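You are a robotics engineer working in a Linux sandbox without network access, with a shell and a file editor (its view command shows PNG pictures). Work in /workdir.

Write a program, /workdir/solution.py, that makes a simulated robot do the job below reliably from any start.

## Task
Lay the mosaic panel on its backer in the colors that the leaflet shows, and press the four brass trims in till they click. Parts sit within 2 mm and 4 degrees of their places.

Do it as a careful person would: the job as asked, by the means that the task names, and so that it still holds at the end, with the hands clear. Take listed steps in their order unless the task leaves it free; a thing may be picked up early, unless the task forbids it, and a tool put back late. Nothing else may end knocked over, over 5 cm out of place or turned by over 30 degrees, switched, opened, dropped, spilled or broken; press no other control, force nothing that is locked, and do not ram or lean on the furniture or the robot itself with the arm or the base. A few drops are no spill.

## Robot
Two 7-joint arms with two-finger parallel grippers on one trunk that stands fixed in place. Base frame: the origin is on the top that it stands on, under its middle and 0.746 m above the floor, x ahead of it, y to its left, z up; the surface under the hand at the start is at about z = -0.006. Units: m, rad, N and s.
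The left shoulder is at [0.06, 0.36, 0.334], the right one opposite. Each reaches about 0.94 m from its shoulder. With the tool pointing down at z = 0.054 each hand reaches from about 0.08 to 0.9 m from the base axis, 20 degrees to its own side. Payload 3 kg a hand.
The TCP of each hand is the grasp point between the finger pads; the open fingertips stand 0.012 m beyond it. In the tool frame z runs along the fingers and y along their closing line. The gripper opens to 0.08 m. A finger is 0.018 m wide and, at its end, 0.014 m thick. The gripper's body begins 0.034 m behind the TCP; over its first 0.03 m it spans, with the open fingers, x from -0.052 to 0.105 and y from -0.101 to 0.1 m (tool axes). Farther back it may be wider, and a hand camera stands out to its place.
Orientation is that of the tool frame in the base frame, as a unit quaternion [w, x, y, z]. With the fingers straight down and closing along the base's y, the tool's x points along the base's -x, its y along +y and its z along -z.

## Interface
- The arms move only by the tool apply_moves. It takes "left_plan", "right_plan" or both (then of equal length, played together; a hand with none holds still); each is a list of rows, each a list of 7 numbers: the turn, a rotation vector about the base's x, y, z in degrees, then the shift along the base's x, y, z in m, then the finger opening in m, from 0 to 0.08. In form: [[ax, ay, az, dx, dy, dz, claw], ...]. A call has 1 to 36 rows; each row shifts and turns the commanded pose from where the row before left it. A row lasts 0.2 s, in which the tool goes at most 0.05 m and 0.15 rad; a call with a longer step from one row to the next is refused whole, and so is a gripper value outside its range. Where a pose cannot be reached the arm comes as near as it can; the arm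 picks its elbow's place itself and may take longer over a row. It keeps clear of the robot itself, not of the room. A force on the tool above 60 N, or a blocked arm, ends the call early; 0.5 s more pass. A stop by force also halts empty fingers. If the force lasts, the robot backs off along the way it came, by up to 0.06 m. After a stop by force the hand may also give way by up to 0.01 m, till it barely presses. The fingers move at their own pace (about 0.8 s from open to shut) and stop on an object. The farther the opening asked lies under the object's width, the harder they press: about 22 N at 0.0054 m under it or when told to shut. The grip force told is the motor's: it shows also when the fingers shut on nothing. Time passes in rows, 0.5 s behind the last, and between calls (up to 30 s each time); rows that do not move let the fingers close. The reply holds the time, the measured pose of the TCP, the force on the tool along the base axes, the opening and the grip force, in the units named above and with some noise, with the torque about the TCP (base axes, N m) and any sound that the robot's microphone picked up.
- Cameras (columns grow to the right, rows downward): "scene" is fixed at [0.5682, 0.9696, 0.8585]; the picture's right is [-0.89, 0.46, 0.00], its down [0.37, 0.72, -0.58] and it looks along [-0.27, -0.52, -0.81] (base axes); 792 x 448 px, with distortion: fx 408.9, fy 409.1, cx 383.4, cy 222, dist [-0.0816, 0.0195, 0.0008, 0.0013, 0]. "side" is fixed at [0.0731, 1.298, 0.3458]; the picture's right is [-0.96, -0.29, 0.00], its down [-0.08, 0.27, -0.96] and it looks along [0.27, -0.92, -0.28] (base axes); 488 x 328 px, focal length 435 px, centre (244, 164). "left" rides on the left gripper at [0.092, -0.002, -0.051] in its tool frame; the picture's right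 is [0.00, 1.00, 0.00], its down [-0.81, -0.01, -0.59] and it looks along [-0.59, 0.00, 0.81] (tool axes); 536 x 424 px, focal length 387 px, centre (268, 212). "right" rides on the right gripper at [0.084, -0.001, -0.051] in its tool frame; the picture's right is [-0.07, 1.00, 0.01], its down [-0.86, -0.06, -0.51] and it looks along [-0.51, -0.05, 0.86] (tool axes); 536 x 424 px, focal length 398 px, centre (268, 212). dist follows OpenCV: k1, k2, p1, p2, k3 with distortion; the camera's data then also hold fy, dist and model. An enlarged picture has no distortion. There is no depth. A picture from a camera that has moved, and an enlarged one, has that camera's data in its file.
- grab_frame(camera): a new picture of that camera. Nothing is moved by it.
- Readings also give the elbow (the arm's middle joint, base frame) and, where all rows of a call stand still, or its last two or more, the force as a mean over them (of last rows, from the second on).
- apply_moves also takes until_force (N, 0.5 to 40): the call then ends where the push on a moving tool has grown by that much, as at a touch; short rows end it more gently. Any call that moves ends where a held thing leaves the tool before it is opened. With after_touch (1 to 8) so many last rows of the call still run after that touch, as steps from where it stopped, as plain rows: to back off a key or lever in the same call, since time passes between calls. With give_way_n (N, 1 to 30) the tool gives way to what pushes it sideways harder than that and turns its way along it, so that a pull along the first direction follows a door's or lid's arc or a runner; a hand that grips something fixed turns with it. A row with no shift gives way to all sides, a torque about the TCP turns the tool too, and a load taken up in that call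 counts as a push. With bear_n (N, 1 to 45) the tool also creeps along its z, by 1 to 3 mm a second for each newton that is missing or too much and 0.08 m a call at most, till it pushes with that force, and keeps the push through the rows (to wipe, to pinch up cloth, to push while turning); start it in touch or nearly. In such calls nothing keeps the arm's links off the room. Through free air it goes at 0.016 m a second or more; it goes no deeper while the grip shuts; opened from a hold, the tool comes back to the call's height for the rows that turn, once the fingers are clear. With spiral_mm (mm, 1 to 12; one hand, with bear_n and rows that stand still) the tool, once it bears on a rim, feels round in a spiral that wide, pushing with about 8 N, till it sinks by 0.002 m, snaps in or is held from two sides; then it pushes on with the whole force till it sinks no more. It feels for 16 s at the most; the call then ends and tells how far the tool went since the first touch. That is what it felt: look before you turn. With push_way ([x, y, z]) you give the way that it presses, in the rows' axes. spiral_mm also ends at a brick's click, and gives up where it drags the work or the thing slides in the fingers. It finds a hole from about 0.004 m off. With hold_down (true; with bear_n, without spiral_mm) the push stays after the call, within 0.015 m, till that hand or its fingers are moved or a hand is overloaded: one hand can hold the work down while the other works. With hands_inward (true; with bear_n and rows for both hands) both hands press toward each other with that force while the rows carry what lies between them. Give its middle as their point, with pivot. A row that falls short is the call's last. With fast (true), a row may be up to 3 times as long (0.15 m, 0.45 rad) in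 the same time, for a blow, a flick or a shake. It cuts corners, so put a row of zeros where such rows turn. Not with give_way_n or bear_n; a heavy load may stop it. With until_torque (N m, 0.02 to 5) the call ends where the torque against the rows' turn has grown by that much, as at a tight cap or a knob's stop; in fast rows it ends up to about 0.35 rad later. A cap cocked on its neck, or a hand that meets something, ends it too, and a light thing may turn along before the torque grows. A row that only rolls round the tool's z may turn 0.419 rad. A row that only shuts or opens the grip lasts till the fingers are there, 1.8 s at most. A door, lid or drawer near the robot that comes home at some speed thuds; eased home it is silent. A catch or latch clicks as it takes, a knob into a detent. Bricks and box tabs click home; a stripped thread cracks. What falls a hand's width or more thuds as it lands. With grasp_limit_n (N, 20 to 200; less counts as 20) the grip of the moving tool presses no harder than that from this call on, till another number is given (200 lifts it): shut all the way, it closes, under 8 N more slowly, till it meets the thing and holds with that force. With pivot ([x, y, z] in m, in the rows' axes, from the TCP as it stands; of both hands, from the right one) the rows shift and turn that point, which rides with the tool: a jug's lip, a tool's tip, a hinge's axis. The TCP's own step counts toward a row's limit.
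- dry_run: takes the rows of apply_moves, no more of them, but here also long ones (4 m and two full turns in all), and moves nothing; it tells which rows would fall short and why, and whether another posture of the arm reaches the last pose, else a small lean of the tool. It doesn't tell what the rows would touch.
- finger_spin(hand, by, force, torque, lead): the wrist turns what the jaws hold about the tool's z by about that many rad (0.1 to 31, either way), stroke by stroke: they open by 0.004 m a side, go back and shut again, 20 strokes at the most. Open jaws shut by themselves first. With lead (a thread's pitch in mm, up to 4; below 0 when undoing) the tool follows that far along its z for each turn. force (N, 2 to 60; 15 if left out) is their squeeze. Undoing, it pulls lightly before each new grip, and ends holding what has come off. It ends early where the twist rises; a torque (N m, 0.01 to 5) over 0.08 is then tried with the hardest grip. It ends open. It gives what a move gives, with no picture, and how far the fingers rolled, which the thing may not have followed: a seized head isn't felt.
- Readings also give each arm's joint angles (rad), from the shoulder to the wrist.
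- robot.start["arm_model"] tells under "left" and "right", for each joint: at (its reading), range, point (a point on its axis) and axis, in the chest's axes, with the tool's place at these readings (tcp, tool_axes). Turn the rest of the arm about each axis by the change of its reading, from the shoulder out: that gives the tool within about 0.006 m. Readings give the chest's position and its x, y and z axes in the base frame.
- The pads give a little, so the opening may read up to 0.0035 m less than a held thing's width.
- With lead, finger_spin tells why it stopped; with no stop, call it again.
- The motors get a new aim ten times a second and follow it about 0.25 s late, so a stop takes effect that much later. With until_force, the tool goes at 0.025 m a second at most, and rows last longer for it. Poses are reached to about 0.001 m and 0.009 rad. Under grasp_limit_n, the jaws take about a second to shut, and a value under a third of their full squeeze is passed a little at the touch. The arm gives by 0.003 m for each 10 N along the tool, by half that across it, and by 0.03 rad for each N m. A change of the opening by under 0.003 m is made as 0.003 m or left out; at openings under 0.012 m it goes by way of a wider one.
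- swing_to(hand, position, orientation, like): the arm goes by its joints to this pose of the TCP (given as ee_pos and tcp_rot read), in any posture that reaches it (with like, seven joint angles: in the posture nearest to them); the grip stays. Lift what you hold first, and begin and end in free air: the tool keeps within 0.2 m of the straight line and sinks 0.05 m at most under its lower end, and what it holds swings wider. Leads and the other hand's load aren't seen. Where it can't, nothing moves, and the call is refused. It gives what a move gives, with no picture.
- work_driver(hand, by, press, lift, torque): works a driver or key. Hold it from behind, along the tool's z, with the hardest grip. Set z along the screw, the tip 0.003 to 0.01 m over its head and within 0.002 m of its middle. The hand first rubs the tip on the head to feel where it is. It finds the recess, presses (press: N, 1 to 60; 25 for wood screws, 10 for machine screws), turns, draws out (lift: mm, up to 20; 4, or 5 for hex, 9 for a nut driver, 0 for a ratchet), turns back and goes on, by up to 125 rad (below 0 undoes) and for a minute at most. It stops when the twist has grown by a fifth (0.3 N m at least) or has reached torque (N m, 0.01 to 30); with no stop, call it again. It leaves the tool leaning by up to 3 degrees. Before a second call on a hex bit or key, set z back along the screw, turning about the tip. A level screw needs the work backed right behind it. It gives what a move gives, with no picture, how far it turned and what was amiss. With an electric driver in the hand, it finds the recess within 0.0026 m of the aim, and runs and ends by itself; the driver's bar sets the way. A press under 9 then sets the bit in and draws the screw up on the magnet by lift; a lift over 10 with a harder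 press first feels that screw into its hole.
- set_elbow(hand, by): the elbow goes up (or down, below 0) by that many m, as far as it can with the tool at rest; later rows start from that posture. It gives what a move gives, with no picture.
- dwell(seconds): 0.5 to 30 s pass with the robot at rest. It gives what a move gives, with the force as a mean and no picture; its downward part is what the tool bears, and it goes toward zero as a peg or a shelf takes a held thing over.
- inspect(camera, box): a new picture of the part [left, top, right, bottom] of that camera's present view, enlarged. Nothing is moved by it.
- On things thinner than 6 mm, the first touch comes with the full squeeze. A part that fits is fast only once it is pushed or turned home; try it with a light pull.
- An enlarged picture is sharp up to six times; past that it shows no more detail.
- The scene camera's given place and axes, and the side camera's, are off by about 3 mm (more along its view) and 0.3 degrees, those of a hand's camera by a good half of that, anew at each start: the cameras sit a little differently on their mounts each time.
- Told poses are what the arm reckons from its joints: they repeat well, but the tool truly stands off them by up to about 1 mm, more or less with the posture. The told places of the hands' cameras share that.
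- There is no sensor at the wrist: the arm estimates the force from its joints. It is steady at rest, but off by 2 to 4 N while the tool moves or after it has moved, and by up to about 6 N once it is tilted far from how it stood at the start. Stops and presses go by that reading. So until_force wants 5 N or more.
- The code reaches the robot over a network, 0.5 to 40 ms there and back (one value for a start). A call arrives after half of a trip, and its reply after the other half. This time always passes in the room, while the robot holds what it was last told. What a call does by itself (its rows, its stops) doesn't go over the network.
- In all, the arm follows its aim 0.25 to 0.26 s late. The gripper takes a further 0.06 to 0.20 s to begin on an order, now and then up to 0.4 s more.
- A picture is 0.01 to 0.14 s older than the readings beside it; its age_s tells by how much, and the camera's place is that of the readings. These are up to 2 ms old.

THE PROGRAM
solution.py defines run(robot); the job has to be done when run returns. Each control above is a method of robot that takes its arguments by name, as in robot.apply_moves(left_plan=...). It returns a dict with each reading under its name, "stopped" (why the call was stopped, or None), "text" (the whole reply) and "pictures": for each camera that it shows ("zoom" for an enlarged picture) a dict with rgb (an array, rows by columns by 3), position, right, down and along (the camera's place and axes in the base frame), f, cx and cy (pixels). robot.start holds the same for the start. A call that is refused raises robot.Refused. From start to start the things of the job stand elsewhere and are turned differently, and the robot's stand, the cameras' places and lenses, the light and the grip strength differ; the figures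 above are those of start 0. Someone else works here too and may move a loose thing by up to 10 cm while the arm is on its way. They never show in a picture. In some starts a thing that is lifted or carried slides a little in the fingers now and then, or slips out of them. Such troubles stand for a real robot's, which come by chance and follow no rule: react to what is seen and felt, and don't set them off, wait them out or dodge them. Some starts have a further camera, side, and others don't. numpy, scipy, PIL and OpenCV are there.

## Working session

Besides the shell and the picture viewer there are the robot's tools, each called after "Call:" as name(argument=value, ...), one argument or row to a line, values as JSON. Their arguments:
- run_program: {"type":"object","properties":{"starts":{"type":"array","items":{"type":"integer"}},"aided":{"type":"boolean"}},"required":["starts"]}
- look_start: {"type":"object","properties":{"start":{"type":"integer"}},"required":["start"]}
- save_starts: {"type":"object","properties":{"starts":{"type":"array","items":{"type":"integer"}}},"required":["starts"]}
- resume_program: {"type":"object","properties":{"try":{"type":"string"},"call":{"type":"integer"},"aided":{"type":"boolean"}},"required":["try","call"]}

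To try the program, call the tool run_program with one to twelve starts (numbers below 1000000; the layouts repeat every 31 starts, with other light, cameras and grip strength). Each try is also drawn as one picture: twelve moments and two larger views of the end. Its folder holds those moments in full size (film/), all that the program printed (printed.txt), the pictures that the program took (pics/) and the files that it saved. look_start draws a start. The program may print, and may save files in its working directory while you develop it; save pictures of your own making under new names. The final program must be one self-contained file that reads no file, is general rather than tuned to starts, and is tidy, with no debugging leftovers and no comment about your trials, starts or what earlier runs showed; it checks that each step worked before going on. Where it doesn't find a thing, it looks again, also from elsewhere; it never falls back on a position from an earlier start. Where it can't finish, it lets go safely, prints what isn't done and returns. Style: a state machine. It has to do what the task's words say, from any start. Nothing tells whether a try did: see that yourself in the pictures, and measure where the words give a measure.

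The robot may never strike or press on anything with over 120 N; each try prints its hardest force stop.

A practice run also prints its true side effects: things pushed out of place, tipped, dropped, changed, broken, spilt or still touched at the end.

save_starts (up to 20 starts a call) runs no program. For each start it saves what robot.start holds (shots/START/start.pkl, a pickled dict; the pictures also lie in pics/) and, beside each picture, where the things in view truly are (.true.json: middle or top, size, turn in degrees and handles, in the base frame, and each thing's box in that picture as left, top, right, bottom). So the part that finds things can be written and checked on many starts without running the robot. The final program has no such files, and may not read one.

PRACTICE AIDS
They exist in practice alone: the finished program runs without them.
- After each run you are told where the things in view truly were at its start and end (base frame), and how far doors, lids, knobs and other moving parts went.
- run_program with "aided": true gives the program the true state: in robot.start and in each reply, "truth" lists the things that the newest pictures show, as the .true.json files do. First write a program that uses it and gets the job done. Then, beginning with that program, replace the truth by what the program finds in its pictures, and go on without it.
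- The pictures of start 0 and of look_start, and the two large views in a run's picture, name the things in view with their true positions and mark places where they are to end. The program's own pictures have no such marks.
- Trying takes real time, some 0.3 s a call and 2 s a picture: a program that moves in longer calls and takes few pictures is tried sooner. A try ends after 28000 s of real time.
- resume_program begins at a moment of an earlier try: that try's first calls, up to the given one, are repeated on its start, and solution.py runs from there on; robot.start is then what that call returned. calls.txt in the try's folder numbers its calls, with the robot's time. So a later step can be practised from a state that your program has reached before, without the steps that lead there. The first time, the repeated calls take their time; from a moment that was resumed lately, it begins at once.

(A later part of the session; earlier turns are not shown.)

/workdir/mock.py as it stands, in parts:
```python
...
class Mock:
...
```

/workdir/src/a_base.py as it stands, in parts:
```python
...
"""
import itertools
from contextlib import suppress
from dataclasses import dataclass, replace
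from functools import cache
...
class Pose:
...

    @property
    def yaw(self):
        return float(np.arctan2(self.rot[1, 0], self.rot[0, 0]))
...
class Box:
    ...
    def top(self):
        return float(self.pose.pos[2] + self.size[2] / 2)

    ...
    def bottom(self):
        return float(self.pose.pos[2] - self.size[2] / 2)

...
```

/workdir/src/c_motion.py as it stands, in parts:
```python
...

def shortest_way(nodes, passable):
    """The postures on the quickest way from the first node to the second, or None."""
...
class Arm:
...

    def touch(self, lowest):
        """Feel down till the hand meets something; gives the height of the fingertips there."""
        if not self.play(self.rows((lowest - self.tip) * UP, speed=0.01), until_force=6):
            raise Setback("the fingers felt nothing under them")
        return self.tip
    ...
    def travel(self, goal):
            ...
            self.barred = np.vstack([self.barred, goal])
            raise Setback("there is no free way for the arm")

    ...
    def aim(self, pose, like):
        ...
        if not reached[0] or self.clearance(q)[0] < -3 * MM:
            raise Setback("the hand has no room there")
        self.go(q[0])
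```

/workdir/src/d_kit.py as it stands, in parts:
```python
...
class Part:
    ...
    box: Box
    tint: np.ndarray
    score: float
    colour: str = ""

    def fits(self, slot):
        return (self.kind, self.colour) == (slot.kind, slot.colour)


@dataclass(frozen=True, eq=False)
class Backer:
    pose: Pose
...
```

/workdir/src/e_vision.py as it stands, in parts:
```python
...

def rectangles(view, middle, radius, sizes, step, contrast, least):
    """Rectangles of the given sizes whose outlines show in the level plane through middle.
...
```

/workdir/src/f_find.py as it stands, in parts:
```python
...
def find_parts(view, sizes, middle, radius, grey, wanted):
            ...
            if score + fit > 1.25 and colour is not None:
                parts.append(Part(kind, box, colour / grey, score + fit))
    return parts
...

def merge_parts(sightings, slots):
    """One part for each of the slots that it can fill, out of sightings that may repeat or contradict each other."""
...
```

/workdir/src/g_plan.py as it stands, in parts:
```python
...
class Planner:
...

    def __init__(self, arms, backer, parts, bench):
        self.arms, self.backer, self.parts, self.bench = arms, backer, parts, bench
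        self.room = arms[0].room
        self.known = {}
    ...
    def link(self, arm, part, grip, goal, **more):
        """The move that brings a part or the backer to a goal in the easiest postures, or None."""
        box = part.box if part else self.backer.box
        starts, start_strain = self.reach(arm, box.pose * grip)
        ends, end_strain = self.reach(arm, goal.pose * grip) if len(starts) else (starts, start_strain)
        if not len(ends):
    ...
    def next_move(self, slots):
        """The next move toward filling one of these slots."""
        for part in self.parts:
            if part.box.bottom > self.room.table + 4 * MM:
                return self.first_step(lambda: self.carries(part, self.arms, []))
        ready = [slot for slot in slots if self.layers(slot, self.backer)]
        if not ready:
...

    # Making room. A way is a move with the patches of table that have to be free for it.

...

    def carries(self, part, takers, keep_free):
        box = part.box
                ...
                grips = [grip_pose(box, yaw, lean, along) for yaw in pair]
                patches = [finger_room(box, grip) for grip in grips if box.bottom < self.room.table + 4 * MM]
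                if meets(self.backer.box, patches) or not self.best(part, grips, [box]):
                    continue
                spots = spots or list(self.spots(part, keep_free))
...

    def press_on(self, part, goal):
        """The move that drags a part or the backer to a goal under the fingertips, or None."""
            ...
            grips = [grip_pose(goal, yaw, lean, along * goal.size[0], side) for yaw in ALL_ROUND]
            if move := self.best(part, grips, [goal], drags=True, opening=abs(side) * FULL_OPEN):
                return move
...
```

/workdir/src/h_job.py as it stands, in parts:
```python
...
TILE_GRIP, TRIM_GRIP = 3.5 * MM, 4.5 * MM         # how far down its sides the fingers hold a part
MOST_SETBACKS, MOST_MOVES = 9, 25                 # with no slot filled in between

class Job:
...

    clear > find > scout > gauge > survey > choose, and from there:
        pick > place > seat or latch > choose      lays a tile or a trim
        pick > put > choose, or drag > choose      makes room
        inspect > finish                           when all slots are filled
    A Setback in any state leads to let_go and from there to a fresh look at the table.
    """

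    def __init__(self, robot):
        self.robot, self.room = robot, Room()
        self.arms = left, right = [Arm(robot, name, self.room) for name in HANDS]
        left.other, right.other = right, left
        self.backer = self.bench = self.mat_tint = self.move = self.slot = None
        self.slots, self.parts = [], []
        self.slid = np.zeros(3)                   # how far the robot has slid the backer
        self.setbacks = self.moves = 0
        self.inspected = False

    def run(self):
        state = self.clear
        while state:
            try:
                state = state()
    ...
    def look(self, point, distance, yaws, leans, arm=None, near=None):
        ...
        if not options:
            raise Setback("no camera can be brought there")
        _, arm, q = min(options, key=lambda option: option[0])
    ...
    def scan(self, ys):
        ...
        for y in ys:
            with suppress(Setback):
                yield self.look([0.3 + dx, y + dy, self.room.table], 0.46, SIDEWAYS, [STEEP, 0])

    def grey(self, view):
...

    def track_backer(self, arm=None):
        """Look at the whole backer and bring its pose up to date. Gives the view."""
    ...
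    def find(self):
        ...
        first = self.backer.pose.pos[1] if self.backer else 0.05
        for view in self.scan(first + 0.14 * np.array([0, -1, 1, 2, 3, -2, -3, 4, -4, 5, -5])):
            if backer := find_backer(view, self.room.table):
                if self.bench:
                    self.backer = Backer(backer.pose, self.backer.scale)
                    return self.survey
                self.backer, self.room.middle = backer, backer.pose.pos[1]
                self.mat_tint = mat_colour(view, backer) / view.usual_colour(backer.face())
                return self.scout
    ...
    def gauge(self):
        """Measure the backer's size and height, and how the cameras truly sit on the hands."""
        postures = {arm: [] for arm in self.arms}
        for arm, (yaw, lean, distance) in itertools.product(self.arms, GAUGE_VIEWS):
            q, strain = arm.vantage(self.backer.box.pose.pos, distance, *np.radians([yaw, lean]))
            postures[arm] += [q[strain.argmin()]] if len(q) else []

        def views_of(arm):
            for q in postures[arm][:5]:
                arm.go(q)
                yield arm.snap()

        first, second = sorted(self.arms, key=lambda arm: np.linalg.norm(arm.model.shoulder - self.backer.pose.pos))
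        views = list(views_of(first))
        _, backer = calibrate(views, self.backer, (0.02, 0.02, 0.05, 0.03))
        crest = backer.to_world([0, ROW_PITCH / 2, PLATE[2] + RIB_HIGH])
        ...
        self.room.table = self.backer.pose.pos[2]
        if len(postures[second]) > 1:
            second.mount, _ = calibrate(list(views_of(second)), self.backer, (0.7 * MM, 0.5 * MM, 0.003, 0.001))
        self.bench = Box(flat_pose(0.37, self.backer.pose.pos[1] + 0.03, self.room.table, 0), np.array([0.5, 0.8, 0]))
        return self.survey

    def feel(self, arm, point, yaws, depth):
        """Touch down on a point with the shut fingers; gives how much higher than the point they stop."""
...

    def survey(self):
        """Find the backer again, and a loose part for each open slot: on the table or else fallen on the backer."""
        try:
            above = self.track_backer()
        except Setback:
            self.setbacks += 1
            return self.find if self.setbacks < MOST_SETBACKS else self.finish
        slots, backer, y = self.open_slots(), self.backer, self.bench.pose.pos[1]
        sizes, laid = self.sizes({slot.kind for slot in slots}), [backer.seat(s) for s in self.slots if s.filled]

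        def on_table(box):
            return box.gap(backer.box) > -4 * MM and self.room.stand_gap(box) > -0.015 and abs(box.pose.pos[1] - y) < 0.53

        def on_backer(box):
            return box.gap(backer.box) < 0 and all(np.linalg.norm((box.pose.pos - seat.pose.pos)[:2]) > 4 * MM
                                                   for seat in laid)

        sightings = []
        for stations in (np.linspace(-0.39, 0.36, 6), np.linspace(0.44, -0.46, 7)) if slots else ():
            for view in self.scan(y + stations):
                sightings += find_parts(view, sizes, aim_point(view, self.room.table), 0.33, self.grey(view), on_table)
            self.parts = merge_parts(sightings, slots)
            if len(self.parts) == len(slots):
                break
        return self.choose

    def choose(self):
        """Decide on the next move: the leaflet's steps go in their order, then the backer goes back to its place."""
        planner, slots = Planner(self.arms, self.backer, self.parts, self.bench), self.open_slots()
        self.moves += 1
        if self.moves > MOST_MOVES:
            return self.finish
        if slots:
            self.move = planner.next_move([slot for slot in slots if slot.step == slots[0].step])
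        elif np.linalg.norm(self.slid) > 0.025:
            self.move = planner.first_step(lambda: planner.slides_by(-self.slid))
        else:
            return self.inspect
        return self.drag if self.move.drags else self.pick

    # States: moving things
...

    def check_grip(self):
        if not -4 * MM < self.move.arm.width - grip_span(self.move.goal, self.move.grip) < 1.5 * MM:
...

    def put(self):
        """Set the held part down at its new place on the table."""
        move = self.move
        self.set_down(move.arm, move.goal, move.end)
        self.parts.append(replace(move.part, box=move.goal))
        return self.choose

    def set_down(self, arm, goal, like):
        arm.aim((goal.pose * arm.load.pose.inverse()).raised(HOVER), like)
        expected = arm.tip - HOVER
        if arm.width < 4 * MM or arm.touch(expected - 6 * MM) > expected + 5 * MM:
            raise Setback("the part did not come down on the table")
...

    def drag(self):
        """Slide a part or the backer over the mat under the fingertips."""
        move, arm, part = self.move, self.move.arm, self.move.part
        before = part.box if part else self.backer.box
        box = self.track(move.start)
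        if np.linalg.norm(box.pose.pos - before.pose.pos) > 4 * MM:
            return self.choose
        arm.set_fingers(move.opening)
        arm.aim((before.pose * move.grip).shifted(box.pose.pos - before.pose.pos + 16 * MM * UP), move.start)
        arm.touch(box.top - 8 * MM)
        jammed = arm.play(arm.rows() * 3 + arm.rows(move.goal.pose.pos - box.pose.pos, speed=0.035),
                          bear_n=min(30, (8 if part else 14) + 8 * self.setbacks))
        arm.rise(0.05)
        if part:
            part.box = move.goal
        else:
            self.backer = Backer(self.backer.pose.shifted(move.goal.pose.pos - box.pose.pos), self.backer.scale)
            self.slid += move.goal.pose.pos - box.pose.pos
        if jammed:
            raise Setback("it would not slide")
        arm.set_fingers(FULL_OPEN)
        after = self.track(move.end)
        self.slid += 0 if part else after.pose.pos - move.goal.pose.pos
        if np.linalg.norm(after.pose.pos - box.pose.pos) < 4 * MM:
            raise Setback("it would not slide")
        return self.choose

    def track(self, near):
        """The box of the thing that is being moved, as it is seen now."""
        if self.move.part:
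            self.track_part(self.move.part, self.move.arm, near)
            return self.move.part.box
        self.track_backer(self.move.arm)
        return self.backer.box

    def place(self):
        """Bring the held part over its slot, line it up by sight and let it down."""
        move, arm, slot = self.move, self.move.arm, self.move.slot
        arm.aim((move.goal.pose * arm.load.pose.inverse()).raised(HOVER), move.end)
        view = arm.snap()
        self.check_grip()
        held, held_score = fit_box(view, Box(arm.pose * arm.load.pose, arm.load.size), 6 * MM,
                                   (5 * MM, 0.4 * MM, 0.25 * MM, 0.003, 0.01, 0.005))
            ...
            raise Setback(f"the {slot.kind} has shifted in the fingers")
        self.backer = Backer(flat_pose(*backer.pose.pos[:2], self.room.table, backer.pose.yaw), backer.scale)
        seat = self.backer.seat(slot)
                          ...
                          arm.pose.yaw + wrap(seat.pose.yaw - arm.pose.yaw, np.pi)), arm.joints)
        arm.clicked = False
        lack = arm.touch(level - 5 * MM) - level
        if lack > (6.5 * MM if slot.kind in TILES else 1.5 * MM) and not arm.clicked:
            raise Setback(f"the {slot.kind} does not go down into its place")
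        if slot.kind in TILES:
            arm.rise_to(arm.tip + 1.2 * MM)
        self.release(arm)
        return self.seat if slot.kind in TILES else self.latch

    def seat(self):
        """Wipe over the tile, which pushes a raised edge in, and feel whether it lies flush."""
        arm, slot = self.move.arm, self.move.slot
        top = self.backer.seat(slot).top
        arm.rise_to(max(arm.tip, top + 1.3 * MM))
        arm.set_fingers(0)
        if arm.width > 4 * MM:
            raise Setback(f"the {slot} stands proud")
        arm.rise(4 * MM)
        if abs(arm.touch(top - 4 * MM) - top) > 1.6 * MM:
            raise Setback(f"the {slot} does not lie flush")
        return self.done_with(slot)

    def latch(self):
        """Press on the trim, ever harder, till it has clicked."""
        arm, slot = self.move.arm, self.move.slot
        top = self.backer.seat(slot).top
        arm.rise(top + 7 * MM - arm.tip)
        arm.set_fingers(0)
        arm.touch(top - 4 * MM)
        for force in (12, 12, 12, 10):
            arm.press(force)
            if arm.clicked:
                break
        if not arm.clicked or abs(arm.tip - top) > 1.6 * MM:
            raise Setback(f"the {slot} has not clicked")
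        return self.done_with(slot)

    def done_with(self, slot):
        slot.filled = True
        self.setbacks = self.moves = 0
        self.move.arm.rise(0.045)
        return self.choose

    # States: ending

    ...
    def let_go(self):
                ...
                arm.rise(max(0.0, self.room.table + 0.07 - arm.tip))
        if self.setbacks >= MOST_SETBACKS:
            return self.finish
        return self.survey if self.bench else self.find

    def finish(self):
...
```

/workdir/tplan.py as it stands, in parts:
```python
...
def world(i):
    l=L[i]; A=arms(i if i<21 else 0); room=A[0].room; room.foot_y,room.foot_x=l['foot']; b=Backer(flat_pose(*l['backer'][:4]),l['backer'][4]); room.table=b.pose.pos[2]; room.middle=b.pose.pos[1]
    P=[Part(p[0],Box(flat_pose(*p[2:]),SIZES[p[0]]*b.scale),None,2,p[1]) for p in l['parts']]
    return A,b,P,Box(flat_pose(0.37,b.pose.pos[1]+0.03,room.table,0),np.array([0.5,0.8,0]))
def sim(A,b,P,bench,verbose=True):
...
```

```bash
cd /workdir && python - <<'E'
from ed import *
ed('src/a_base.py',"float(self.pose.pos[2] + self.size[2] / 2)","float(self.corners()[:, 2].max())","float(self.pose.pos[2] - self.size[2] / 2)","float(self.corners()[:, 2].min())",
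"    @property\n    def top(","""    def levelled(self):
        return Box(flat_pose(*self.pose.pos, self.pose.yaw), self.size)

    @property
    def top(""")
ed('src/c_motion.py','''def shortest_way(''','''class OutOfReach(Setback):
    """An arm cannot go where it was meant to."""


def shortest_way(''','raise Setback("there is no free way','raise OutOfReach("there is no free way','raise Setback("the hand has no room','raise OutOfReach("the hand has no room',
'''    def touch(self, lowest):
        """Feel down till the hand meets something; gives the height of the fingertips there."""
        if not self.play(self.rows((lowest - self.tip) * UP, speed=0.01), until_force=6):
''','''    def sink(self, lowest):
        """Feel down with the fingertips to a height; tells whether the hand met something on the way."""
        return bool(self.play(self.rows((lowest - self.tip) * UP, speed=0.01), until_force=6))

    def touch(self, lowest):
        """Feel down till the hand meets something; gives the height of the fingertips there."""
        if not self.sink(lowest):
''')
ed('src/d_kit.py','''    colour: str = ""

''','''    colour: str = ""
    stray: bool = False           # it does not lie flat on the table

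    @property
    def on_side(self):
        return self.box.size.argmin() != SIZES[self.kind].argmin()

''')
ed('src/f_find.py','def merge_parts(','''def fallen_part(kind, colour, box, table):
    """The part in a box that find_stray gave. Of its roll only as much is kept as a hand can follow."""
    flat = box.levelled()
    if flat.bottom < table + 2.5 * MM:
        return Part(kind, flat.shifted((table - flat.bottom) * UP), colour)
    roll = np.arcsin(box.pose.rot[2, 1])
    excess = roll - np.clip(roll, -0.22, 0.22)
    pose = box.pose.nudged([0, 0, -abs(excess) * box.size[1] / 2, -excess, 0, 0])
    return Part(kind, Box(pose, box.size), colour, stray=True)


def merge_parts(''',"Part(kind, box, colour / grey, score + fit)","Part(kind, box, tint=colour / grey, score=score + fit)")
ed('src/d_kit.py','''    tint: np.ndarray
    score: float
    colour: str = ""
    stray: bool = False           # it does not lie flat on the table
''','''    colour: str = ""
    stray: bool = False           # it lies on something other than the table
    tint: np.ndarray | None = None
    score: float = 0.0            # how clearly it was seen
''')
ed('tplan.py',"None,2,p[1])","p[1])","Planner(A,b,P,bench)","Planner(A,b,[],P,bench)")
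ed('src/g_plan.py','''    def __init__(self, arms, backer, parts, bench):
        self.arms, self.backer, self.parts, self.bench = arms, backer, parts, bench
''','''    def __init__(self, arms, backer, laid, parts, bench):
        self.arms, self.backer, self.laid, self.parts, self.bench = arms, backer, laid, parts, bench
''','''        box = part.box if part else self.backer.box
        starts, start_strain = self.reach(arm, box.pose * grip)
''','''        pose = (part or self.backer).box.pose
        starts, start_strain = self.reach(arm, (Pose(pose.pos, goal.pose.rot) if more.get("drags") else pose) * grip)
''','''        for part in self.parts:
            if part.box.bottom > self.room.table + 4 * MM:
                return self.first_step(lambda: self.carries(part, self.arms, []))
''','',"    def carries(self, part, takers, keep_free):","    def carries(self, part, takers, keep_free, hold=0.0):",
'''                patches = [finger_room(box, grip) for grip in grips if box.bottom < self.room.table + 4 * MM]
                if meets(self.backer.box, patches) or not self.best(part, grips, [box]):
''','''                patches = [finger_room(box, grip) for grip in grips]
                hindered = self.hold(part, grips[0]) < hold if part.stray else meets(self.backer.box, patches)
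                if hindered or not self.best(part, grips, [box]):
''',"    def press_on(self, part, goal):","    def press_on(self, part, goal, slot=None):","drags=True, opening=","slot=slot, drags=True, opening=",
"    # Making room.",'''    # Parts that have fallen onto other things

    def hold(self, part, grip):
        """How far the open fingers get down beside a part, from its top."""
        solids = self.others(part) + self.laid
        pads = finger_boxes(part.box.pose * grip, grip_span(part.box, grip) + 2 * PLAY)[:2]
        return min(pad.bottom - max([self.room.table] + [box.top for box in solids if box.gap(pad) < PLAY])
                   for pad in pads)

    def rescues(self, part, slots):
        """What can be done with a stray part, the best first: nudge it into its seat, lift it off, or shove it."""
        box, flat = part.box, part.box.levelled()
        for slot in filter(part.fits, slots):
            for seat in half_turns(self.backer.seat(slot)):
                if np.abs(seat.corners() - box.corners()).max() < 5.5 * MM and not part.on_side:
                    yield self.press_on(part, seat, slot)
        lifts = (move for hold in (5, 3, 1.8) for move, _ in self.carries(part, self.arms, [], hold * MM))
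        yield next(lifts, None)
        ways = 14 * MM * np.vstack([flat.pose.rot.T[:2], -flat.pose.rot.T[:2]])
        for way in sorted(ways, key=lambda way: way @ box.pose.rot[:, 2]):
            yield self.press_on(part, flat.shifted(way))

    # Making room.''')

cut('src/h_job.py','    clear > find','    def run(self)','''    clear > find > scout > gauge > survey > choose, and from there:
        pick > place > seat or latch > choose      lays a tile or a trim
        pick > put > choose, or drag > choose      makes room
        fish > put, or shove                       rescues a part that has fallen onto something
        inspect > finish                           when all slots are filled
    A Setback in any state leads to let_go > regain > search > choose.
    """

    def __init__(self, robot):
        self.robot, self.room = robot, Room()
        self.arms = left, right = [Arm(robot, name, self.room) for name in HANDS]
        left.other, right.other = right, left
        self.backer = self.bench = self.mat_tint = self.move = None
        self.slots, self.parts = [], []
        self.suspect = []                         # places where a missing part may lie
        self.rescued = []                         # places where a stray part was tackled
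        self.slid = np.zeros(3)                   # how far the robot has slid the backer
        self.setbacks = self.moves = 0
        self.surveyed = self.inspected = False

''')
ed('src/h_job.py','raise Setback("no camera','raise OutOfReach("no camera','raise Setback("the hand has no room','raise OutOfReach("the hand has no room',
'''            with suppress(Setback):
                yield self.look([0.3 + dx, y + dy, self.room.table], 0.46, SIDEWAYS, [STEEP, 0])
''','''            with suppress(OutOfReach):
                yield self.look([0.3 + dx, y + dy, self.room.table], 0.46, SIDEWAYS, [STEEP, 0])

    def circle(self, point, distance):
        """Views of a point from three sides."""
        for arm in self.arms:
            arm.set_fingers(FULL_OPEN)
        for yaw in np.radians([75, 180, -75]):
            for far in (distance, distance + 0.07, 0.45):
                with suppress(OutOfReach):
                    yield self.look(point, far, yaw + np.radians([0, -30, 30]), [STEEP / 4, -STEEP / 3, STEEP])
                    break
''','''    def track_backer(''','''    def laid(self):
        return [self.backer.seat(slot) for slot in self.slots if slot.filled]

    def missing(self):
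        """The kinds and colours of which fewer loose parts are known than are needed."""
        return list(Counter((slot.kind, slot.colour) for slot in self.open_slots())
                    - Counter((part.kind, part.colour) for part in self.parts))

    def track_backer(''',
'''            if backer := find_backer(view, self.room.table):
                if self.bench:
                    self.backer = Backer(backer.pose, self.backer.scale)
                    return self.survey
                self.backer, self.room.middle = backer, backer.pose.pos[1]
''','''            if backer := find_backer(view, self.room.table, scales):
                self.backer = backer
                if self.bench:
                    return self.regain
                self.room.middle = backer.pose.pos[1]
''','''        for view in self.scan(first +''','''        scales = [self.backer.scale] if self.bench else np.arange(0.84, 1.17, 0.015)
        for view in self.scan(first +''',
'''        postures = {arm: [] for arm in self.arms}
        for arm, (yaw, lean, distance) in itertools.product(self.arms, GAUGE_VIEWS):
            q, strain = arm.vantage(self.backer.box.pose.pos, distance, *np.radians([yaw, lean]))
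            postures[arm] += [q[strain.argmin()]] if len(q) else []

        def views_of(arm):
            for q in postures[arm][:5]:
                arm.go(q)
                yield arm.snap()

''','','''        views = list(views_of(first))
''','''        views = list(itertools.islice(self.gauge_views(first), 5))
''','''        if len(postures[second]) > 1:
            second.mount, _ = calibrate(list(views_of(second)), self.backer, (0.7 * MM, 0.5 * MM, 0.003, 0.001))
''','''        views = list(itertools.islice(self.gauge_views(second), 5))
        if len(views) > 2:
            second.mount, _ = calibrate(views, self.backer, (0.7 * MM, 0.5 * MM, 0.003, 0.001))
''','''    def feel(self''','''    def gauge_views(self, arm):
        """One arm's views of the backer from many sides; where its middle is too far off, of its nearer end."""
        middle = self.backer.box.pose.pos
        nearer = np.array([0, np.sign(arm.model.shoulder[1] - middle[1]), 0])
        for yaw, lean, distance in GAUGE_VIEWS:
            for by in (0, 0.06, 0.12):
                with suppress(OutOfReach):
                    yield self.look(middle + by * nearer, distance, np.radians([yaw]), np.radians([lean]), arm)
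                    break

    def feel(self''')
cut('src/h_job.py','    def survey(self):','    def check_grip(','''    def survey(self):
        """Find a loose part on the table for each open slot."""
        slots, backer, table, y = self.open_slots(), self.backer, self.room.table, self.bench.pose.pos[1]
        sizes = self.sizes({slot.kind for slot in slots})

        def on_table(box):
            return (box.gap(backer.box) > -4 * MM and self.room.stand_gap(box) > -0.015
                    and abs(box.pose.pos[1] - y) < 0.53)

        sightings = []
        for stations in (np.linspace(-0.39, 0.36, 6), np.linspace(0.44, -0.46, 7)):
            for view in self.scan(y + stations):
                sightings += find_parts(view, sizes, aim_point(view, table), 0.33, self.grey(view), on_table)
            self.parts = merge_parts(sightings, slots)
            if not self.missing():
                break
        self.surveyed = True
        self.suspect = [*backer.to_world([[-0.06, 0, 0], [0.06, 0, 0]]),
                        *self.bench.pose.to_world([[x, dy, 0] for dy in (0.2, 0.36, -0.25, -0.4) for x in (0.04, -0.14)])]
        return self.search

    def search(self):
        """Look closely at the next suspect place for parts that are missing."""
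        missing = self.missing()
        if not missing or not self.suspect:
            return self.choose
        place, sizes = np.append(self.suspect.pop(0)[:2], self.room.table), self.sizes(SIZES)
        radius = 0.1 + max(sizes[kind][0] for kind, _ in missing) / 2
        views = list(self.circle(place, 0.12 + radius))
        for kind, colour in missing * (len(views) > 1):
            solids = [self.backer.box.shifted(-RIB_HIGH * UP), *self.laid(), *(part.box for part in self.parts)]
            box, score = find_stray(views, list(map(self.grey, views)), sizes[kind], colour, place, radius, solids)
            if score > 0.68:
                self.parts.append(fallen_part(kind, colour, box, self.room.table))
                self.suspect *= not self.parts[-1].stray
        return self.search

    def choose(self):
        """Decide on the next move: the leaflet's steps go in their order, then the backer goes back to its place."""
        planner = Planner(self.arms, self.backer, self.laid(), self.parts, self.bench)
        slots = [slot for slot in self.open_slots() if slot.step == self.open_slots()[0].step]
        self.move, self.moves = None, self.moves + 1
        if self.moves > MOST_MOVES:
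            return self.finish
        for part in self.parts:
            if part.stray:
                tries = sum(np.linalg.norm(place - part.box.pose.pos) < 5 * MM for place in self.rescued)
                self.rescued.append(part.box.pose.pos)
                moves = itertools.cycle(filter(None, planner.rescues(part, slots)))
                self.move = next(itertools.islice(moves, tries, None), None)
                if not self.move:
                    raise Setback(f"the fallen {part.kind} is out of reach")
                return self.shove if self.move.drags else self.fish
        if slots and not self.surveyed and (self.missing() or self.setbacks > 1):
            return self.survey
        if slots:
            self.move = planner.next_move(slots)
        elif np.linalg.norm(self.slid) > 0.035:
            self.move = planner.first_step(lambda: planner.slides_by(-self.slid))
        else:
            return self.inspect
        return self.drag if self.move.drags else self.pick

    # States: moving things

    def pick(self):
        """Grip the chosen part and lift it."""
        move, arm, part = self.move, self.move.arm, self.move.part
        planned = part.box
        arm.set_fingers(grip_span(planned, move.grip) + 2 * PLAY)
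        if self.track_part(part, arm, move.start) > 4 * MM:
            return self.choose
        box = part.box = min(half_turns(part.box), key=lambda way: abs(wrap(way.pose.yaw - planned.pose.yaw)))
        arm.aim((box.pose * move.grip).raised(HOVER - box.size[2]), move.start)
        floor = arm.touch(box.bottom - 6 * MM)
        if floor > box.bottom + 3 * MM + FINGER_WIDE / 2 * np.sin(move.grip.tilt):
            raise Setback("something lies under the fingers")
        box = box.shifted((floor - box.bottom) * UP) if move.slot else box
        depth = TILE_GRIP if part.kind in TILES else TRIM_GRIP
        arm.rise_to(box.top - depth if move.slot else floor + 2 * MM)
        self.lift(box)
        self.check_grip()
        return self.place if move.slot else self.put

    def fish(self):
        """Grip a stray part as deeply as the things round it allow, and lift it."""
        move, arm, box = self.move, self.move.arm, self.move.part.box
        arm.set_fingers(grip_span(box, move.grip) + 3 * PLAY)
        arm.aim((box.pose * move.grip).raised(HOVER), move.start)
        if arm.sink(arm.tip - HOVER - 8 * MM):
            arm.rise_to(arm.tip + 0.7 * MM)
        self.lift(box)
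        if arm.width < 4 * MM:
            raise Setback(f"the {move.part.kind} was not caught")
        return self.put

    def lift(self, box):
        arm = self.move.arm
        arm.set_fingers(0)
        arm.load = Box(Pose(arm.pose.to_local(box.pose.pos) * [1, 0, 1], self.move.grip.rot.T), box.size)
        self.parts.remove(self.move.part)
        arm.rise(self.room.table + PASSING_HEIGHT + 6 * MM - box.bottom)

''')
ed('src/a_base.py',"import itertools\n","import itertools\nfrom collections import Counter\n")
cut('src/h_job.py','    def put(self):','    def set_down(','''    def put(self):
        """Set the held part down at its new place on the table."""
        move = self.move
        self.set_down(move.arm, move.goal, move.end)
        self.parts += [] if move.part.stray else [replace(move.part, box=move.goal)]
        self.suspect = [move.goal.pose.pos] * move.part.stray
        return self.search

''')
ed('src/h_job.py',"arm.touch(expected - 6 * MM) > expected + 5 * MM:","arm.touch(expected - 8 * MM) > expected + 12 * MM:")
cut('src/h_job.py','    def drag(self):','    def place(self):','''    def drag(self):
        """Slide a part or the backer over the mat under the fingertips."""
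        move, part = self.move, self.move.part
        planned, goal = (part or self.backer).box.pose.pos, move.goal.pose.pos
        box = self.track(move.start)
        if np.linalg.norm(box.pose.pos - planned) > 4 * MM:
            return self.choose
        self.slide(box, min(30, (8 if part else 14) + 4 * self.setbacks))
        if part:
            part.box = move.goal
        else:
            self.backer = Backer(self.backer.pose.shifted(goal - box.pose.pos), self.backer.scale)
            self.slid += goal - box.pose.pos
        move.arm.set_fingers(FULL_OPEN)
        after = self.track(move.end).pose.pos
        self.slid += 0 if part else after - goal
        if np.linalg.norm(after - box.pose.pos) < 4 * MM:
            raise Setback("it would not slide")
        return self.choose

    def shove(self):
        """Slide a stray part into its seat, or else to where it may be easier to grip."""
        move = self.move
        self.parts.remove(move.part)
        self.slide(move.part.box.levelled(), 6)
        if move.slot:
            return self.seat if move.slot.kind in TILES else self.latch
        self.suspect = [move.goal.pose.pos]
        return self.regain

    def slide(self, box, force):
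        move, arm = self.move, self.move.arm
        arm.set_fingers(move.opening)
        arm.aim((Pose(box.pose.pos, move.goal.pose.rot) * move.grip).raised(16 * MM), move.start)
        arm.touch(box.top - 8 * MM)
        jammed = arm.play(arm.rows() * 3 + arm.rows((move.goal.pose.pos - box.pose.pos) * [1, 1, 0], speed=0.035),
                          bear_n=force)
        arm.rise(0.012 if move.slot else 0.05)
        if jammed:
            raise Setback("it would not slide")

    def track(self, near):
        """The box of the thing that is being moved, as it is seen now."""
        if self.move.part:
            self.track_part(self.move.part, self.move.arm, near)
        else:
            self.track_backer(self.move.arm)
        return (self.move.part or self.backer).box

''')
cut('src/h_job.py','        held, held_score =','        self.backer = Backer(flat_pose(*backer','''        held, held_score = fit_held(view, Box(arm.pose * arm.load.pose, arm.load.size))
        if held_score < 0.4 or held.pose.tilt > 0.15:
            raise Setback(f"the {slot.kind} has shifted in the fingers")
        backer, score = locate_backer(view, self.backer, self.slots, [held.grown(MM)])
        if score < 0.7:
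            raise Setback("the backer is not where it was")
''')
cut('src/h_job.py','        arm.clicked = False\n','    # States: ending','''        lack = arm.touch(level - 5 * MM) - level
        self.check_grip()
        if lack > (6.5 * MM if slot.kind in TILES else 3 * MM):
            raise Setback(f"the {slot.kind} does not go down into its place")
        if slot.kind in TILES:
            arm.rise_to(arm.tip + 1.2 * MM)
        self.release(arm)
        return self.seat if slot.kind in TILES else self.latch

    def seat(self):
        """Wipe over the tile, which pushes a raised edge in, and feel whether it lies flush."""
        arm, slot = self.move.arm, self.move.slot
        top = self.backer.seat(slot).top
        arm.rise_to(max(arm.tip, top + 1.3 * MM))
        arm.set_fingers(0)
        if arm.width > 4 * MM:
            raise Setback(f"the {slot} stands proud")
        arm.rise(4 * MM)
        if abs(arm.touch(top - 4 * MM) - top) > 1.4 * MM:
            raise Setback(f"the {slot} does not lie flush")
        return self.done_with(slot)

    def latch(self):
        """Press on the trim, ever harder, till it has clicked."""
        arm, slot = self.move.arm, self.move.slot
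        top = self.backer.seat(slot).top
        arm.rise(top + 7 * MM - arm.tip)
        arm.set_fingers(0)
        arm.touch(top - 4 * MM)
        for force in (12, 12, 12, 10):
            arm.press(force)
            if (arm.clicked or arm.other.clicked) and abs(arm.tip - top) < 1.4 * MM:
                return self.done_with(slot)
        raise Setback(f"the {slot} has not clicked")

    def done_with(self, slot):
        arm = self.move.arm
        slot.filled = True
        arm.clicked = arm.other.clicked = False
        self.setbacks = self.moves = 0
        self.rescued.clear()
        arm.rise(0.045)
        return self.choose

''')
ed('src/h_job.py','''        if self.setbacks >= MOST_SETBACKS:
            return self.finish
        return self.survey if self.bench else self.find
''','''        move, self.move, self.surveyed = self.move, None, False
        if move and move.part in self.parts:
            self.parts.remove(move.part)
            self.suspect = [move.part.box.pose.pos]
        elif move:
            self.suspect = [move.arm.pose.pos]
        if self.setbacks >= MOST_SETBACKS:
            return self.finish
        return self.regain if self.bench else self.find

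    def regain(self):
        """See whether the backer is still in its place."""
        try:
            self.track_backer()
        except Setback:
            self.setbacks += 1
            return self.find if self.setbacks < MOST_SETBACKS else self.finish
        return self.search
''',"MOST_SETBACKS, MOST_MOVES = 9, 25  ","MOST_SETBACKS, MOST_MOVES = 14, 40 ")
ed('src/e_vision.py','def rectangles(','''def fit_held(view, box):
    """A part in the fingers and its score: at the depth at which it was gripped, unless it has clearly slid."""
    firm = fit_box([view], box, 6 * MM, (5 * MM, 0.4 * MM, 0.25 * MM, 0.003, 0.01, 0.005))
    guesses = [Box(box.pose.nudged([x * MM, 0, 0, 0, 0, 0]), box.size) for x in (0, -8, 8)]
    slid = max((fit_box([view], guess, 6 * MM, (5 * MM, MM, 3 * MM, 0.003, 0.1, 0.01)) for guess in guesses),
               key=lambda fit: fit[1])
    return slid if slid[1] > firm[1] + 0.12 else firm


def rectangles(''')
E
cat > dbg.py <<'E'


# ---- development hook ----
import pickle, time as _time
np.set_printoptions(precision=4, suppress=True, linewidth=200)
_REC, _JOB, _SW, _SAY, _N, _TRUTH = [], [], [], [], [0], [None]
_STOP = 25
_DROP = 0.0
_LIMIT = 4000
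def _t():
    return max(a.reply["time_s"] for a in _JOB[0].arms)
_F = open("log.txt", "w", buffering=1)
_print = print
def print(*a):
    _print(*a, file=_F)
    if not str(a[0])[0].isdigit() and not str(a[0]).startswith(" "): _SAY.append(("%.0f " % _t() + " ".join(map(str, a)))[:60])
def _log(*a):
    print("   ", *a)
def _wrap(owner, name, after):
    f = owner[name] if isinstance(owner, dict) else getattr(owner, name)
    def g(*a, **k):
        r = f(*a, **k); after(r, *a, **k); return r
    g.__name__ = name
    if isinstance(owner, dict): owner[name] = g
    else: setattr(owner, name, g)
def _pp(p): return (p.pos.copy(), p.rot.copy())
def _bx(b): return (*_pp(b.pose), b.size.copy())
def _snap(v, arm):
    j = _JOB[0]
    v.n = len(_REC)
    _REC.append(dict(state=_JOB[1], hand=arm.name, rgb=v.rgb.astype(np.uint8), told=_pp(v.told), pose=_pp(v.pose), f=v.focal, c=v.centre,
                     blockers=[_bx(b) for b in v.blockers], tool=_pp(arm.pose), load=arm.load and _bx(arm.load), t=_t(),
                     backer=j.backer and (*_pp(j.backer.pose), j.backer.scale), filled=[s.filled for s in j.slots],
                     slot=j.move and j.move.slot and j.slots.index(j.move.slot), part=j.move and j.move.part and _bx(j.move.part.box),
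                     mat_tint=j.mat_tint, truth=_TRUTH[0], asks=[]))
_wrap(Arm, "snap", _snap)
def _take(r, arm, reply):
    if reply.get("heard") or (r and "as much as was asked" not in str(r)): _log("heard", reply.get("heard"), "| stopped", str(r)[:70])
_wrap(Arm, "take", _take)
_wrap(Arm, "touch", lambda r, arm, low: _log("touch %.1f over table, %.1f over lowest" % ((r - arm.room.table) / MM, (r - low) / MM)))
def _fb(r, view, backer, *a):
    _log("#%d backer %.2f d" % (view.n, r[1]), ((r[0].pose.pos - backer.pose.pos) / MM).round(1), "%.2f deg" % np.degrees(wrap(r[0].pose.yaw - backer.pose.yaw)))
_wrap(globals(), "fit_backer", lambda *a: _JOB[1] in ("place", "find") or _fb(*a))
_wrap(globals(), "locate_backer", _fb)
def _fx(r, view, box, *a):
    _log("#%d box %.2f d" % (view.n, r[1]), (box.pose.to_local(r[0].pose.pos) / MM).round(1), np.degrees(turn_vector(box.pose.rot.T @ r[0].pose.rot)).round(1))
_wrap(globals(), "fit_box", lambda r, views, *a: _JOB[1] in ("pick", "drag") and _fx(r, views[0], *a))
_wrap(globals(), "fit_held", _fx)
def _fs(r, views, greys, size, colour, middle, radius, solids):
    _REC[-1]["asks"].append(dict(views=[v.n for v in views], greys=greys, size=size, colour=colour, middle=middle, radius=radius, solids=[_bx(b) for b in solids]))
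    b = r[0]
    _log("#%d stray" % views[-1].n, colour, "%.0f %.2f" % (size[0] / MM, r[1]), b and ((b.pose.pos - middle[2] * UP).round(3), "yaw %.0f tilt %.0f h %.0f" % (np.degrees(b.pose.yaw), np.degrees(b.pose.tilt), b.size[2] / MM)))
    for t in _TRUTH[0] or []:
        if colour in t["name"] and abs(max(t["size"]) - size[0]) < 0.008: _log("  true", (t["centre"] - middle[2] * UP).round(3), t["yaw"], t["tilt"])
_wrap(globals(), "find_stray", _fs)
_wrap(Job, "check_grip", lambda r, j: _JOB[1] == "pick" and _log("width %.1f" % ((j.move.arm.width - grip_span(j.move.goal, j.move.grip)) / MM)))
def _state(name):
    f = getattr(Job, name)
    def g(j):
        _JOB[:] = [j, name]
        print("%6.1f %s" % (_t(), name)) if name not in ("choose", "search") else None
        t = _time.process_time()
        if name == "let_go":
            _N[0] += 1
            if _N[0] >= _STOP or _t() > _LIMIT: j.setbacks = 99
        try: r = f(j)
        except Setback:
            if name == "choose": _dump(j, "stuck.pkl")
            raise
        if name == "choose" and j.move:
            m = j.move; box = m.part.box if m.part else j.backer.box
            print("%6.1f CHOOSE" % _t(), m.arm.name, r.__name__, m.slot, m.part and m.part.kind, box.pose.pos[:2].round(3), (m.goal.pose.pos - box.pose.pos)[:2].round(3),
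                  "lean %.0f cost %.1f cpu %.1f" % (np.degrees(m.grip.tilt), m.cost, _time.process_time() - t))
        if name == "gauge":
            _log("backer", j.backer.pose.pos, "%.2f deg scale %.4f" % (np.degrees(j.backer.pose.yaw), j.backer.scale), [(a.mount.pos / MM).round(1) for a in j.arms])
        if name == "survey":
            _log("parts %d of %d, cpu %.1f" % (len(j.parts), len(j.open_slots()), _time.process_time() - t))
            if len(j.open_slots()) == 19 and not hasattr(j, "_lay"):
                j._lay = 1; _dump(j, "lay.pkl")
        return r
    g.__name__ = name
    setattr(Job, name, g)
def _dump(j, name):
    pickle.dump(dict(foot=(j.room.foot_y, j.room.foot_x), backer=(*j.backer.pose.pos, j.backer.pose.yaw, j.backer.scale), filled=[s.filled for s in j.slots],
                     parts=[(p.kind, p.colour, *p.box.pose.pos, p.box.pose.yaw) for p in j.parts]), open(name, "wb"))
for _n in "clear find scout gauge survey search regain choose pick fish put drag shove tip_over place seat latch inspect let_go finish".split():
    if hasattr(Job, _n): _state(_n)
class _Robot:
    def __init__(s, r): s._r = r; s.rng = np.random.default_rng(int(r.start["pictures"]["scene"]["rgb"].sum())); s.load = None; s.n = 0
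    def __getattr__(s, n): return getattr(s._r, n)
    def grab_frame(s, **k):
        r = s._r.grab_frame(**k); _TRUTH[0] = r.get("truth"); return r
    def swing_to(s, **k):
        j = _JOB[0]; arm = j.arms[HANDS.index(k["hand"])]; q0 = arm.joints
        drop = False
        if _DROP and arm.load and arm.load is not s.load and _JOB[1] in ("place", "put") and not j.move.part.stray and j.setbacks == 0 and np.linalg.norm((j.move.goal.pose.pos - k["position"])[:2]) < 0.03:
            s.load = arm.load
            if drop := s.rng.uniform() < _DROP:
                q = k["like"] + (q0 - k["like"]) * s.rng.uniform(0.1, 0.85) ** 2; p = arm.model.pose_at(q); x, y, z, w = Rotation.from_matrix(p.rot).as_quat().tolist()
                k.update(position=p.pos.tolist(), orientation=[w, x, y, z], like=q.tolist())
        e = dict(t=_t(), q0=q0, other=arm.other.joints, **k); _SW.append(e)
        try:
            r = s._r.swing_to(**k)
        except s._r.Refused as x:
            e["refused"] = str(x); _log("REFUSED", k["hand"], np.round(k["position"], 3), np.round(k["like"], 2), str(x)[:100]); raise
        e["q1"] = np.array(r[k["hand"] + "_joint angles"]); e["text"] = r["text"]
        if drop:
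            s._r.apply_moves(**{k["hand"] + "_plan": [[0, 0, 0, 0, 0, 0, min(0.08, arm.width + 0.004)]]})
            r = dict(s._r.apply_moves(**{k["hand"] + "_plan": [[0, 0, 0, 0, 0, 0, 0]]})); r["stopped"] = "injected drop"
        return r
def run(robot):
    try:
        Job(_Robot(robot)).run()
    finally:
        for e in _REC: e["rgb"] = cv2.imencode(".png", e["rgb"])[1]
        pickle.dump(_REC, open("rec.pkl", "wb")); pickle.dump(_SW, open("sw.pkl", "wb"))
        _print(len(_SAY), "; ".join(_SAY[-3:]))
E
cat > build.sh <<'E'
#!/bin/bash
# usage: build.sh [drop rate] [stop]
cd /workdir; cat src/*.py dbg.py | sed "s/^_DROP = .*/_DROP = ${1:-0.0}/; s/^_STOP = .*/_STOP = ${2:-25}/" > solution.py; python -c "import solution"; python -m pyflakes solution.py 2>/dev/null | head
E
chmod +x build.sh; ./build.sh 0.7 22; OMP_NUM_THREADS=1 python tplan.py 4; cat > t39.py <<'E'
from mock import *
from tplan import world
for i in (0,3,1,5):
    A,b,P,bench=world(i)
    j=Job(Mock(i)); j.room.__dict__.update(A[0].room.__dict__); j.backer=b
    j.clear()
    for a in j.arms: print(i,a.name,[(v.pose.pos.round(2).tolist()) for v in itertools.islice(j.gauge_views(a),5)])
    for p in (b.to_world([-0.1,0.06,0]),b.to_world([0.1,0.06,0]),b.to_world([0.1,-0.06,0]),b.to_world([0.25,-0.2,0])):
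        print('   ',p.round(2),[(v.pose.pos-p).round(2).tolist() for v in j.circle(p,0.26)])
E
OMP_NUM_THREADS=1 python t39.py
```

```text
4 [ 0.3717 -0.0979 -0.0069] gap 0.042 19
  step 2 right carry white long tile [0.339 0.137] [-0.109 -0.005] lean 0 along 0.035 cost 0.4 2.1s
  step 2 right carry black short tile [0.451 0.117] [-0.041  0.015] lean 0 along 0.000 cost 0.2 0.8s
  step 3 left carry green medium tile [0.459 0.317] [-0.049 -0.125] lean 0 along 0.000 cost 0.4 0.6s
  step 4 right carry black long tile [0.227 0.257] [-0.057 -0.045] lean 20 along -0.035 cost 1.2 1.6s
  step 5 right carry black medium tile [ 0.467 -0.306] [-0.057  0.379] lean 0 along 0.012 cost 0.5 2.0s
  step 5 right carry brown short tile [ 0.232 -0.329] [0.058 0.021] lean 0 along 0.000 cost 3.8 2.2s
  step 8 right drag None [ 0.372 -0.098] [-0.025  0.   ] lean 0 along 0.000 cost 0.2 0.5s
  extra 7 left 0 13s
0 left [[0.1, 0.76, 0.33], [0.1, 0.76, 0.33], [0.1, 0.76, 0.33], [0.1, 0.76, 0.33], [0.1, 0.76, 0.33]]
0 right [[0.48, 0.05, 0.38], [0.48, 0.05, 0.38], [0.48, 0.05, 0.38], [0.48, 0.05, 0.38], [0.48, 0.05, 0.38]]
    [ 0.48  0.44 -0.01] [[-0.38, 0.31, 0.33], [-0.38, 0.31, 0.33], [-0.38, 0.31, 0.33]]
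    [ 0.44  0.26 -0.01] [[-0.34, 0.49, 0.33], [-0.34, 0.49, 0.33], [0.04, -0.21, 0.39]]
    [ 0.33  0.29 -0.01] [[0.15, -0.24, 0.39], [0.15, -0.24, 0.39], [0.15, -0.24, 0.39]]
    [ 0.17  0.19 -0.01] [[0.31, -0.14, 0.39], [0.31, -0.14, 0.39], [0.31, -0.14, 0.39]]
3 left [[-0.02, 0.78, 0.35], [-0.02, 0.78, 0.35], [-0.02, 0.78, 0.35], [-0.02, 0.78, 0.35], [-0.02, 0.78, 0.35]]
3 right [[0.46, 0.08, 0.31], [0.46, 0.08, 0.31], [0.46, 0.08, 0.31], [0.46, 0.08, 0.31], [0.46, 0.08, 0.31]]
    [ 0.48  0.56 -0.  ] [[-0.5, 0.22, 0.35], [-0.5, 0.22, 0.35], [-0.5, 0.22, 0.35]]
    [ 0.46  0.35 -0.  ] [[0.01, -0.27, 0.31], [-0.48, 0.43, 0.35], [-0.48, 0.43, 0.35]]
    [ 0.33  0.36 -0.  ] [[-0.36, 0.42, 0.35], [-0.36, 0.42, 0.35], [0.13, -0.28, 0.31]]
    [ 0.17  0.21 -0.  ] [[0.29, -0.14, 0.31], [-0.2, 0.57, 0.35], [0.29, -0.14, 0.31]]
1 left [[0.47, 0.02, 0.37], [0.47, 0.02, 0.37], [0.47, 0.02, 0.37], [0.47, 0.02, 0.37], [0.47, 0.02, 0.37]]
1 right [[0.36, -0.33, 0.35], [0.36, -0.33, 0.35], [0.36, -0.33, 0.35], [0.36, -0.33, 0.35], [0.36, -0.33, 0.35]]
    [ 0.42 -0.02 -0.01] [[0.05, 0.04, 0.37], [0.05, 0.04, 0.37], [-0.05, -0.31, 0.36]]
    [ 0.41 -0.22 -0.01] [[-0.04, -0.11, 0.36], [-0.04, -0.11, 0.36], [-0.04, -0.11, 0.36]]
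    [ 0.29 -0.22 -0.01] [[0.18, 0.23, 0.37], [0.18, 0.23, 0.37], [0.18, 0.23, 0.37]]
    [ 0.15 -0.36 -0.01] [[0.32, 0.38, 0.37], [0.22, 0.02, 0.36], [0.22, 0.02, 0.36]]
5 left [[0.5, 0.37, 0.38], [0.5, 0.37, 0.38], [0.5, 0.37, 0.38], [0.5, 0.37, 0.38], [0.5, 0.37, 0.38]]
5 right [[0.58, -0.11, 0.33], [0.58, -0.11, 0.33], [0.58, -0.11, 0.33], [0.58, -0.11, 0.33], [0.58, -0.11, 0.33]]
    [ 0.44  0.13 -0.  ] [[0.06, 0.24, 0.38], [0.06, 0.24, 0.38], [0.06, 0.24, 0.38]]
    [ 0.42 -0.06 -0.  ] [[0.08, 0.43, 0.38], [0.08, 0.43, 0.38], [0.16, -0.05, 0.33]]
    [ 0.31 -0.05 -0.  ] [[0.27, -0.07, 0.33], [0.19, 0.42, 0.38], [0.27, -0.07, 0.33]]
    [ 0.16 -0.17 -0.  ] [[0.34, 0.55, 0.38], [0.34, 0.55, 0.38], [0.34, 0.55, 0.38]]
```

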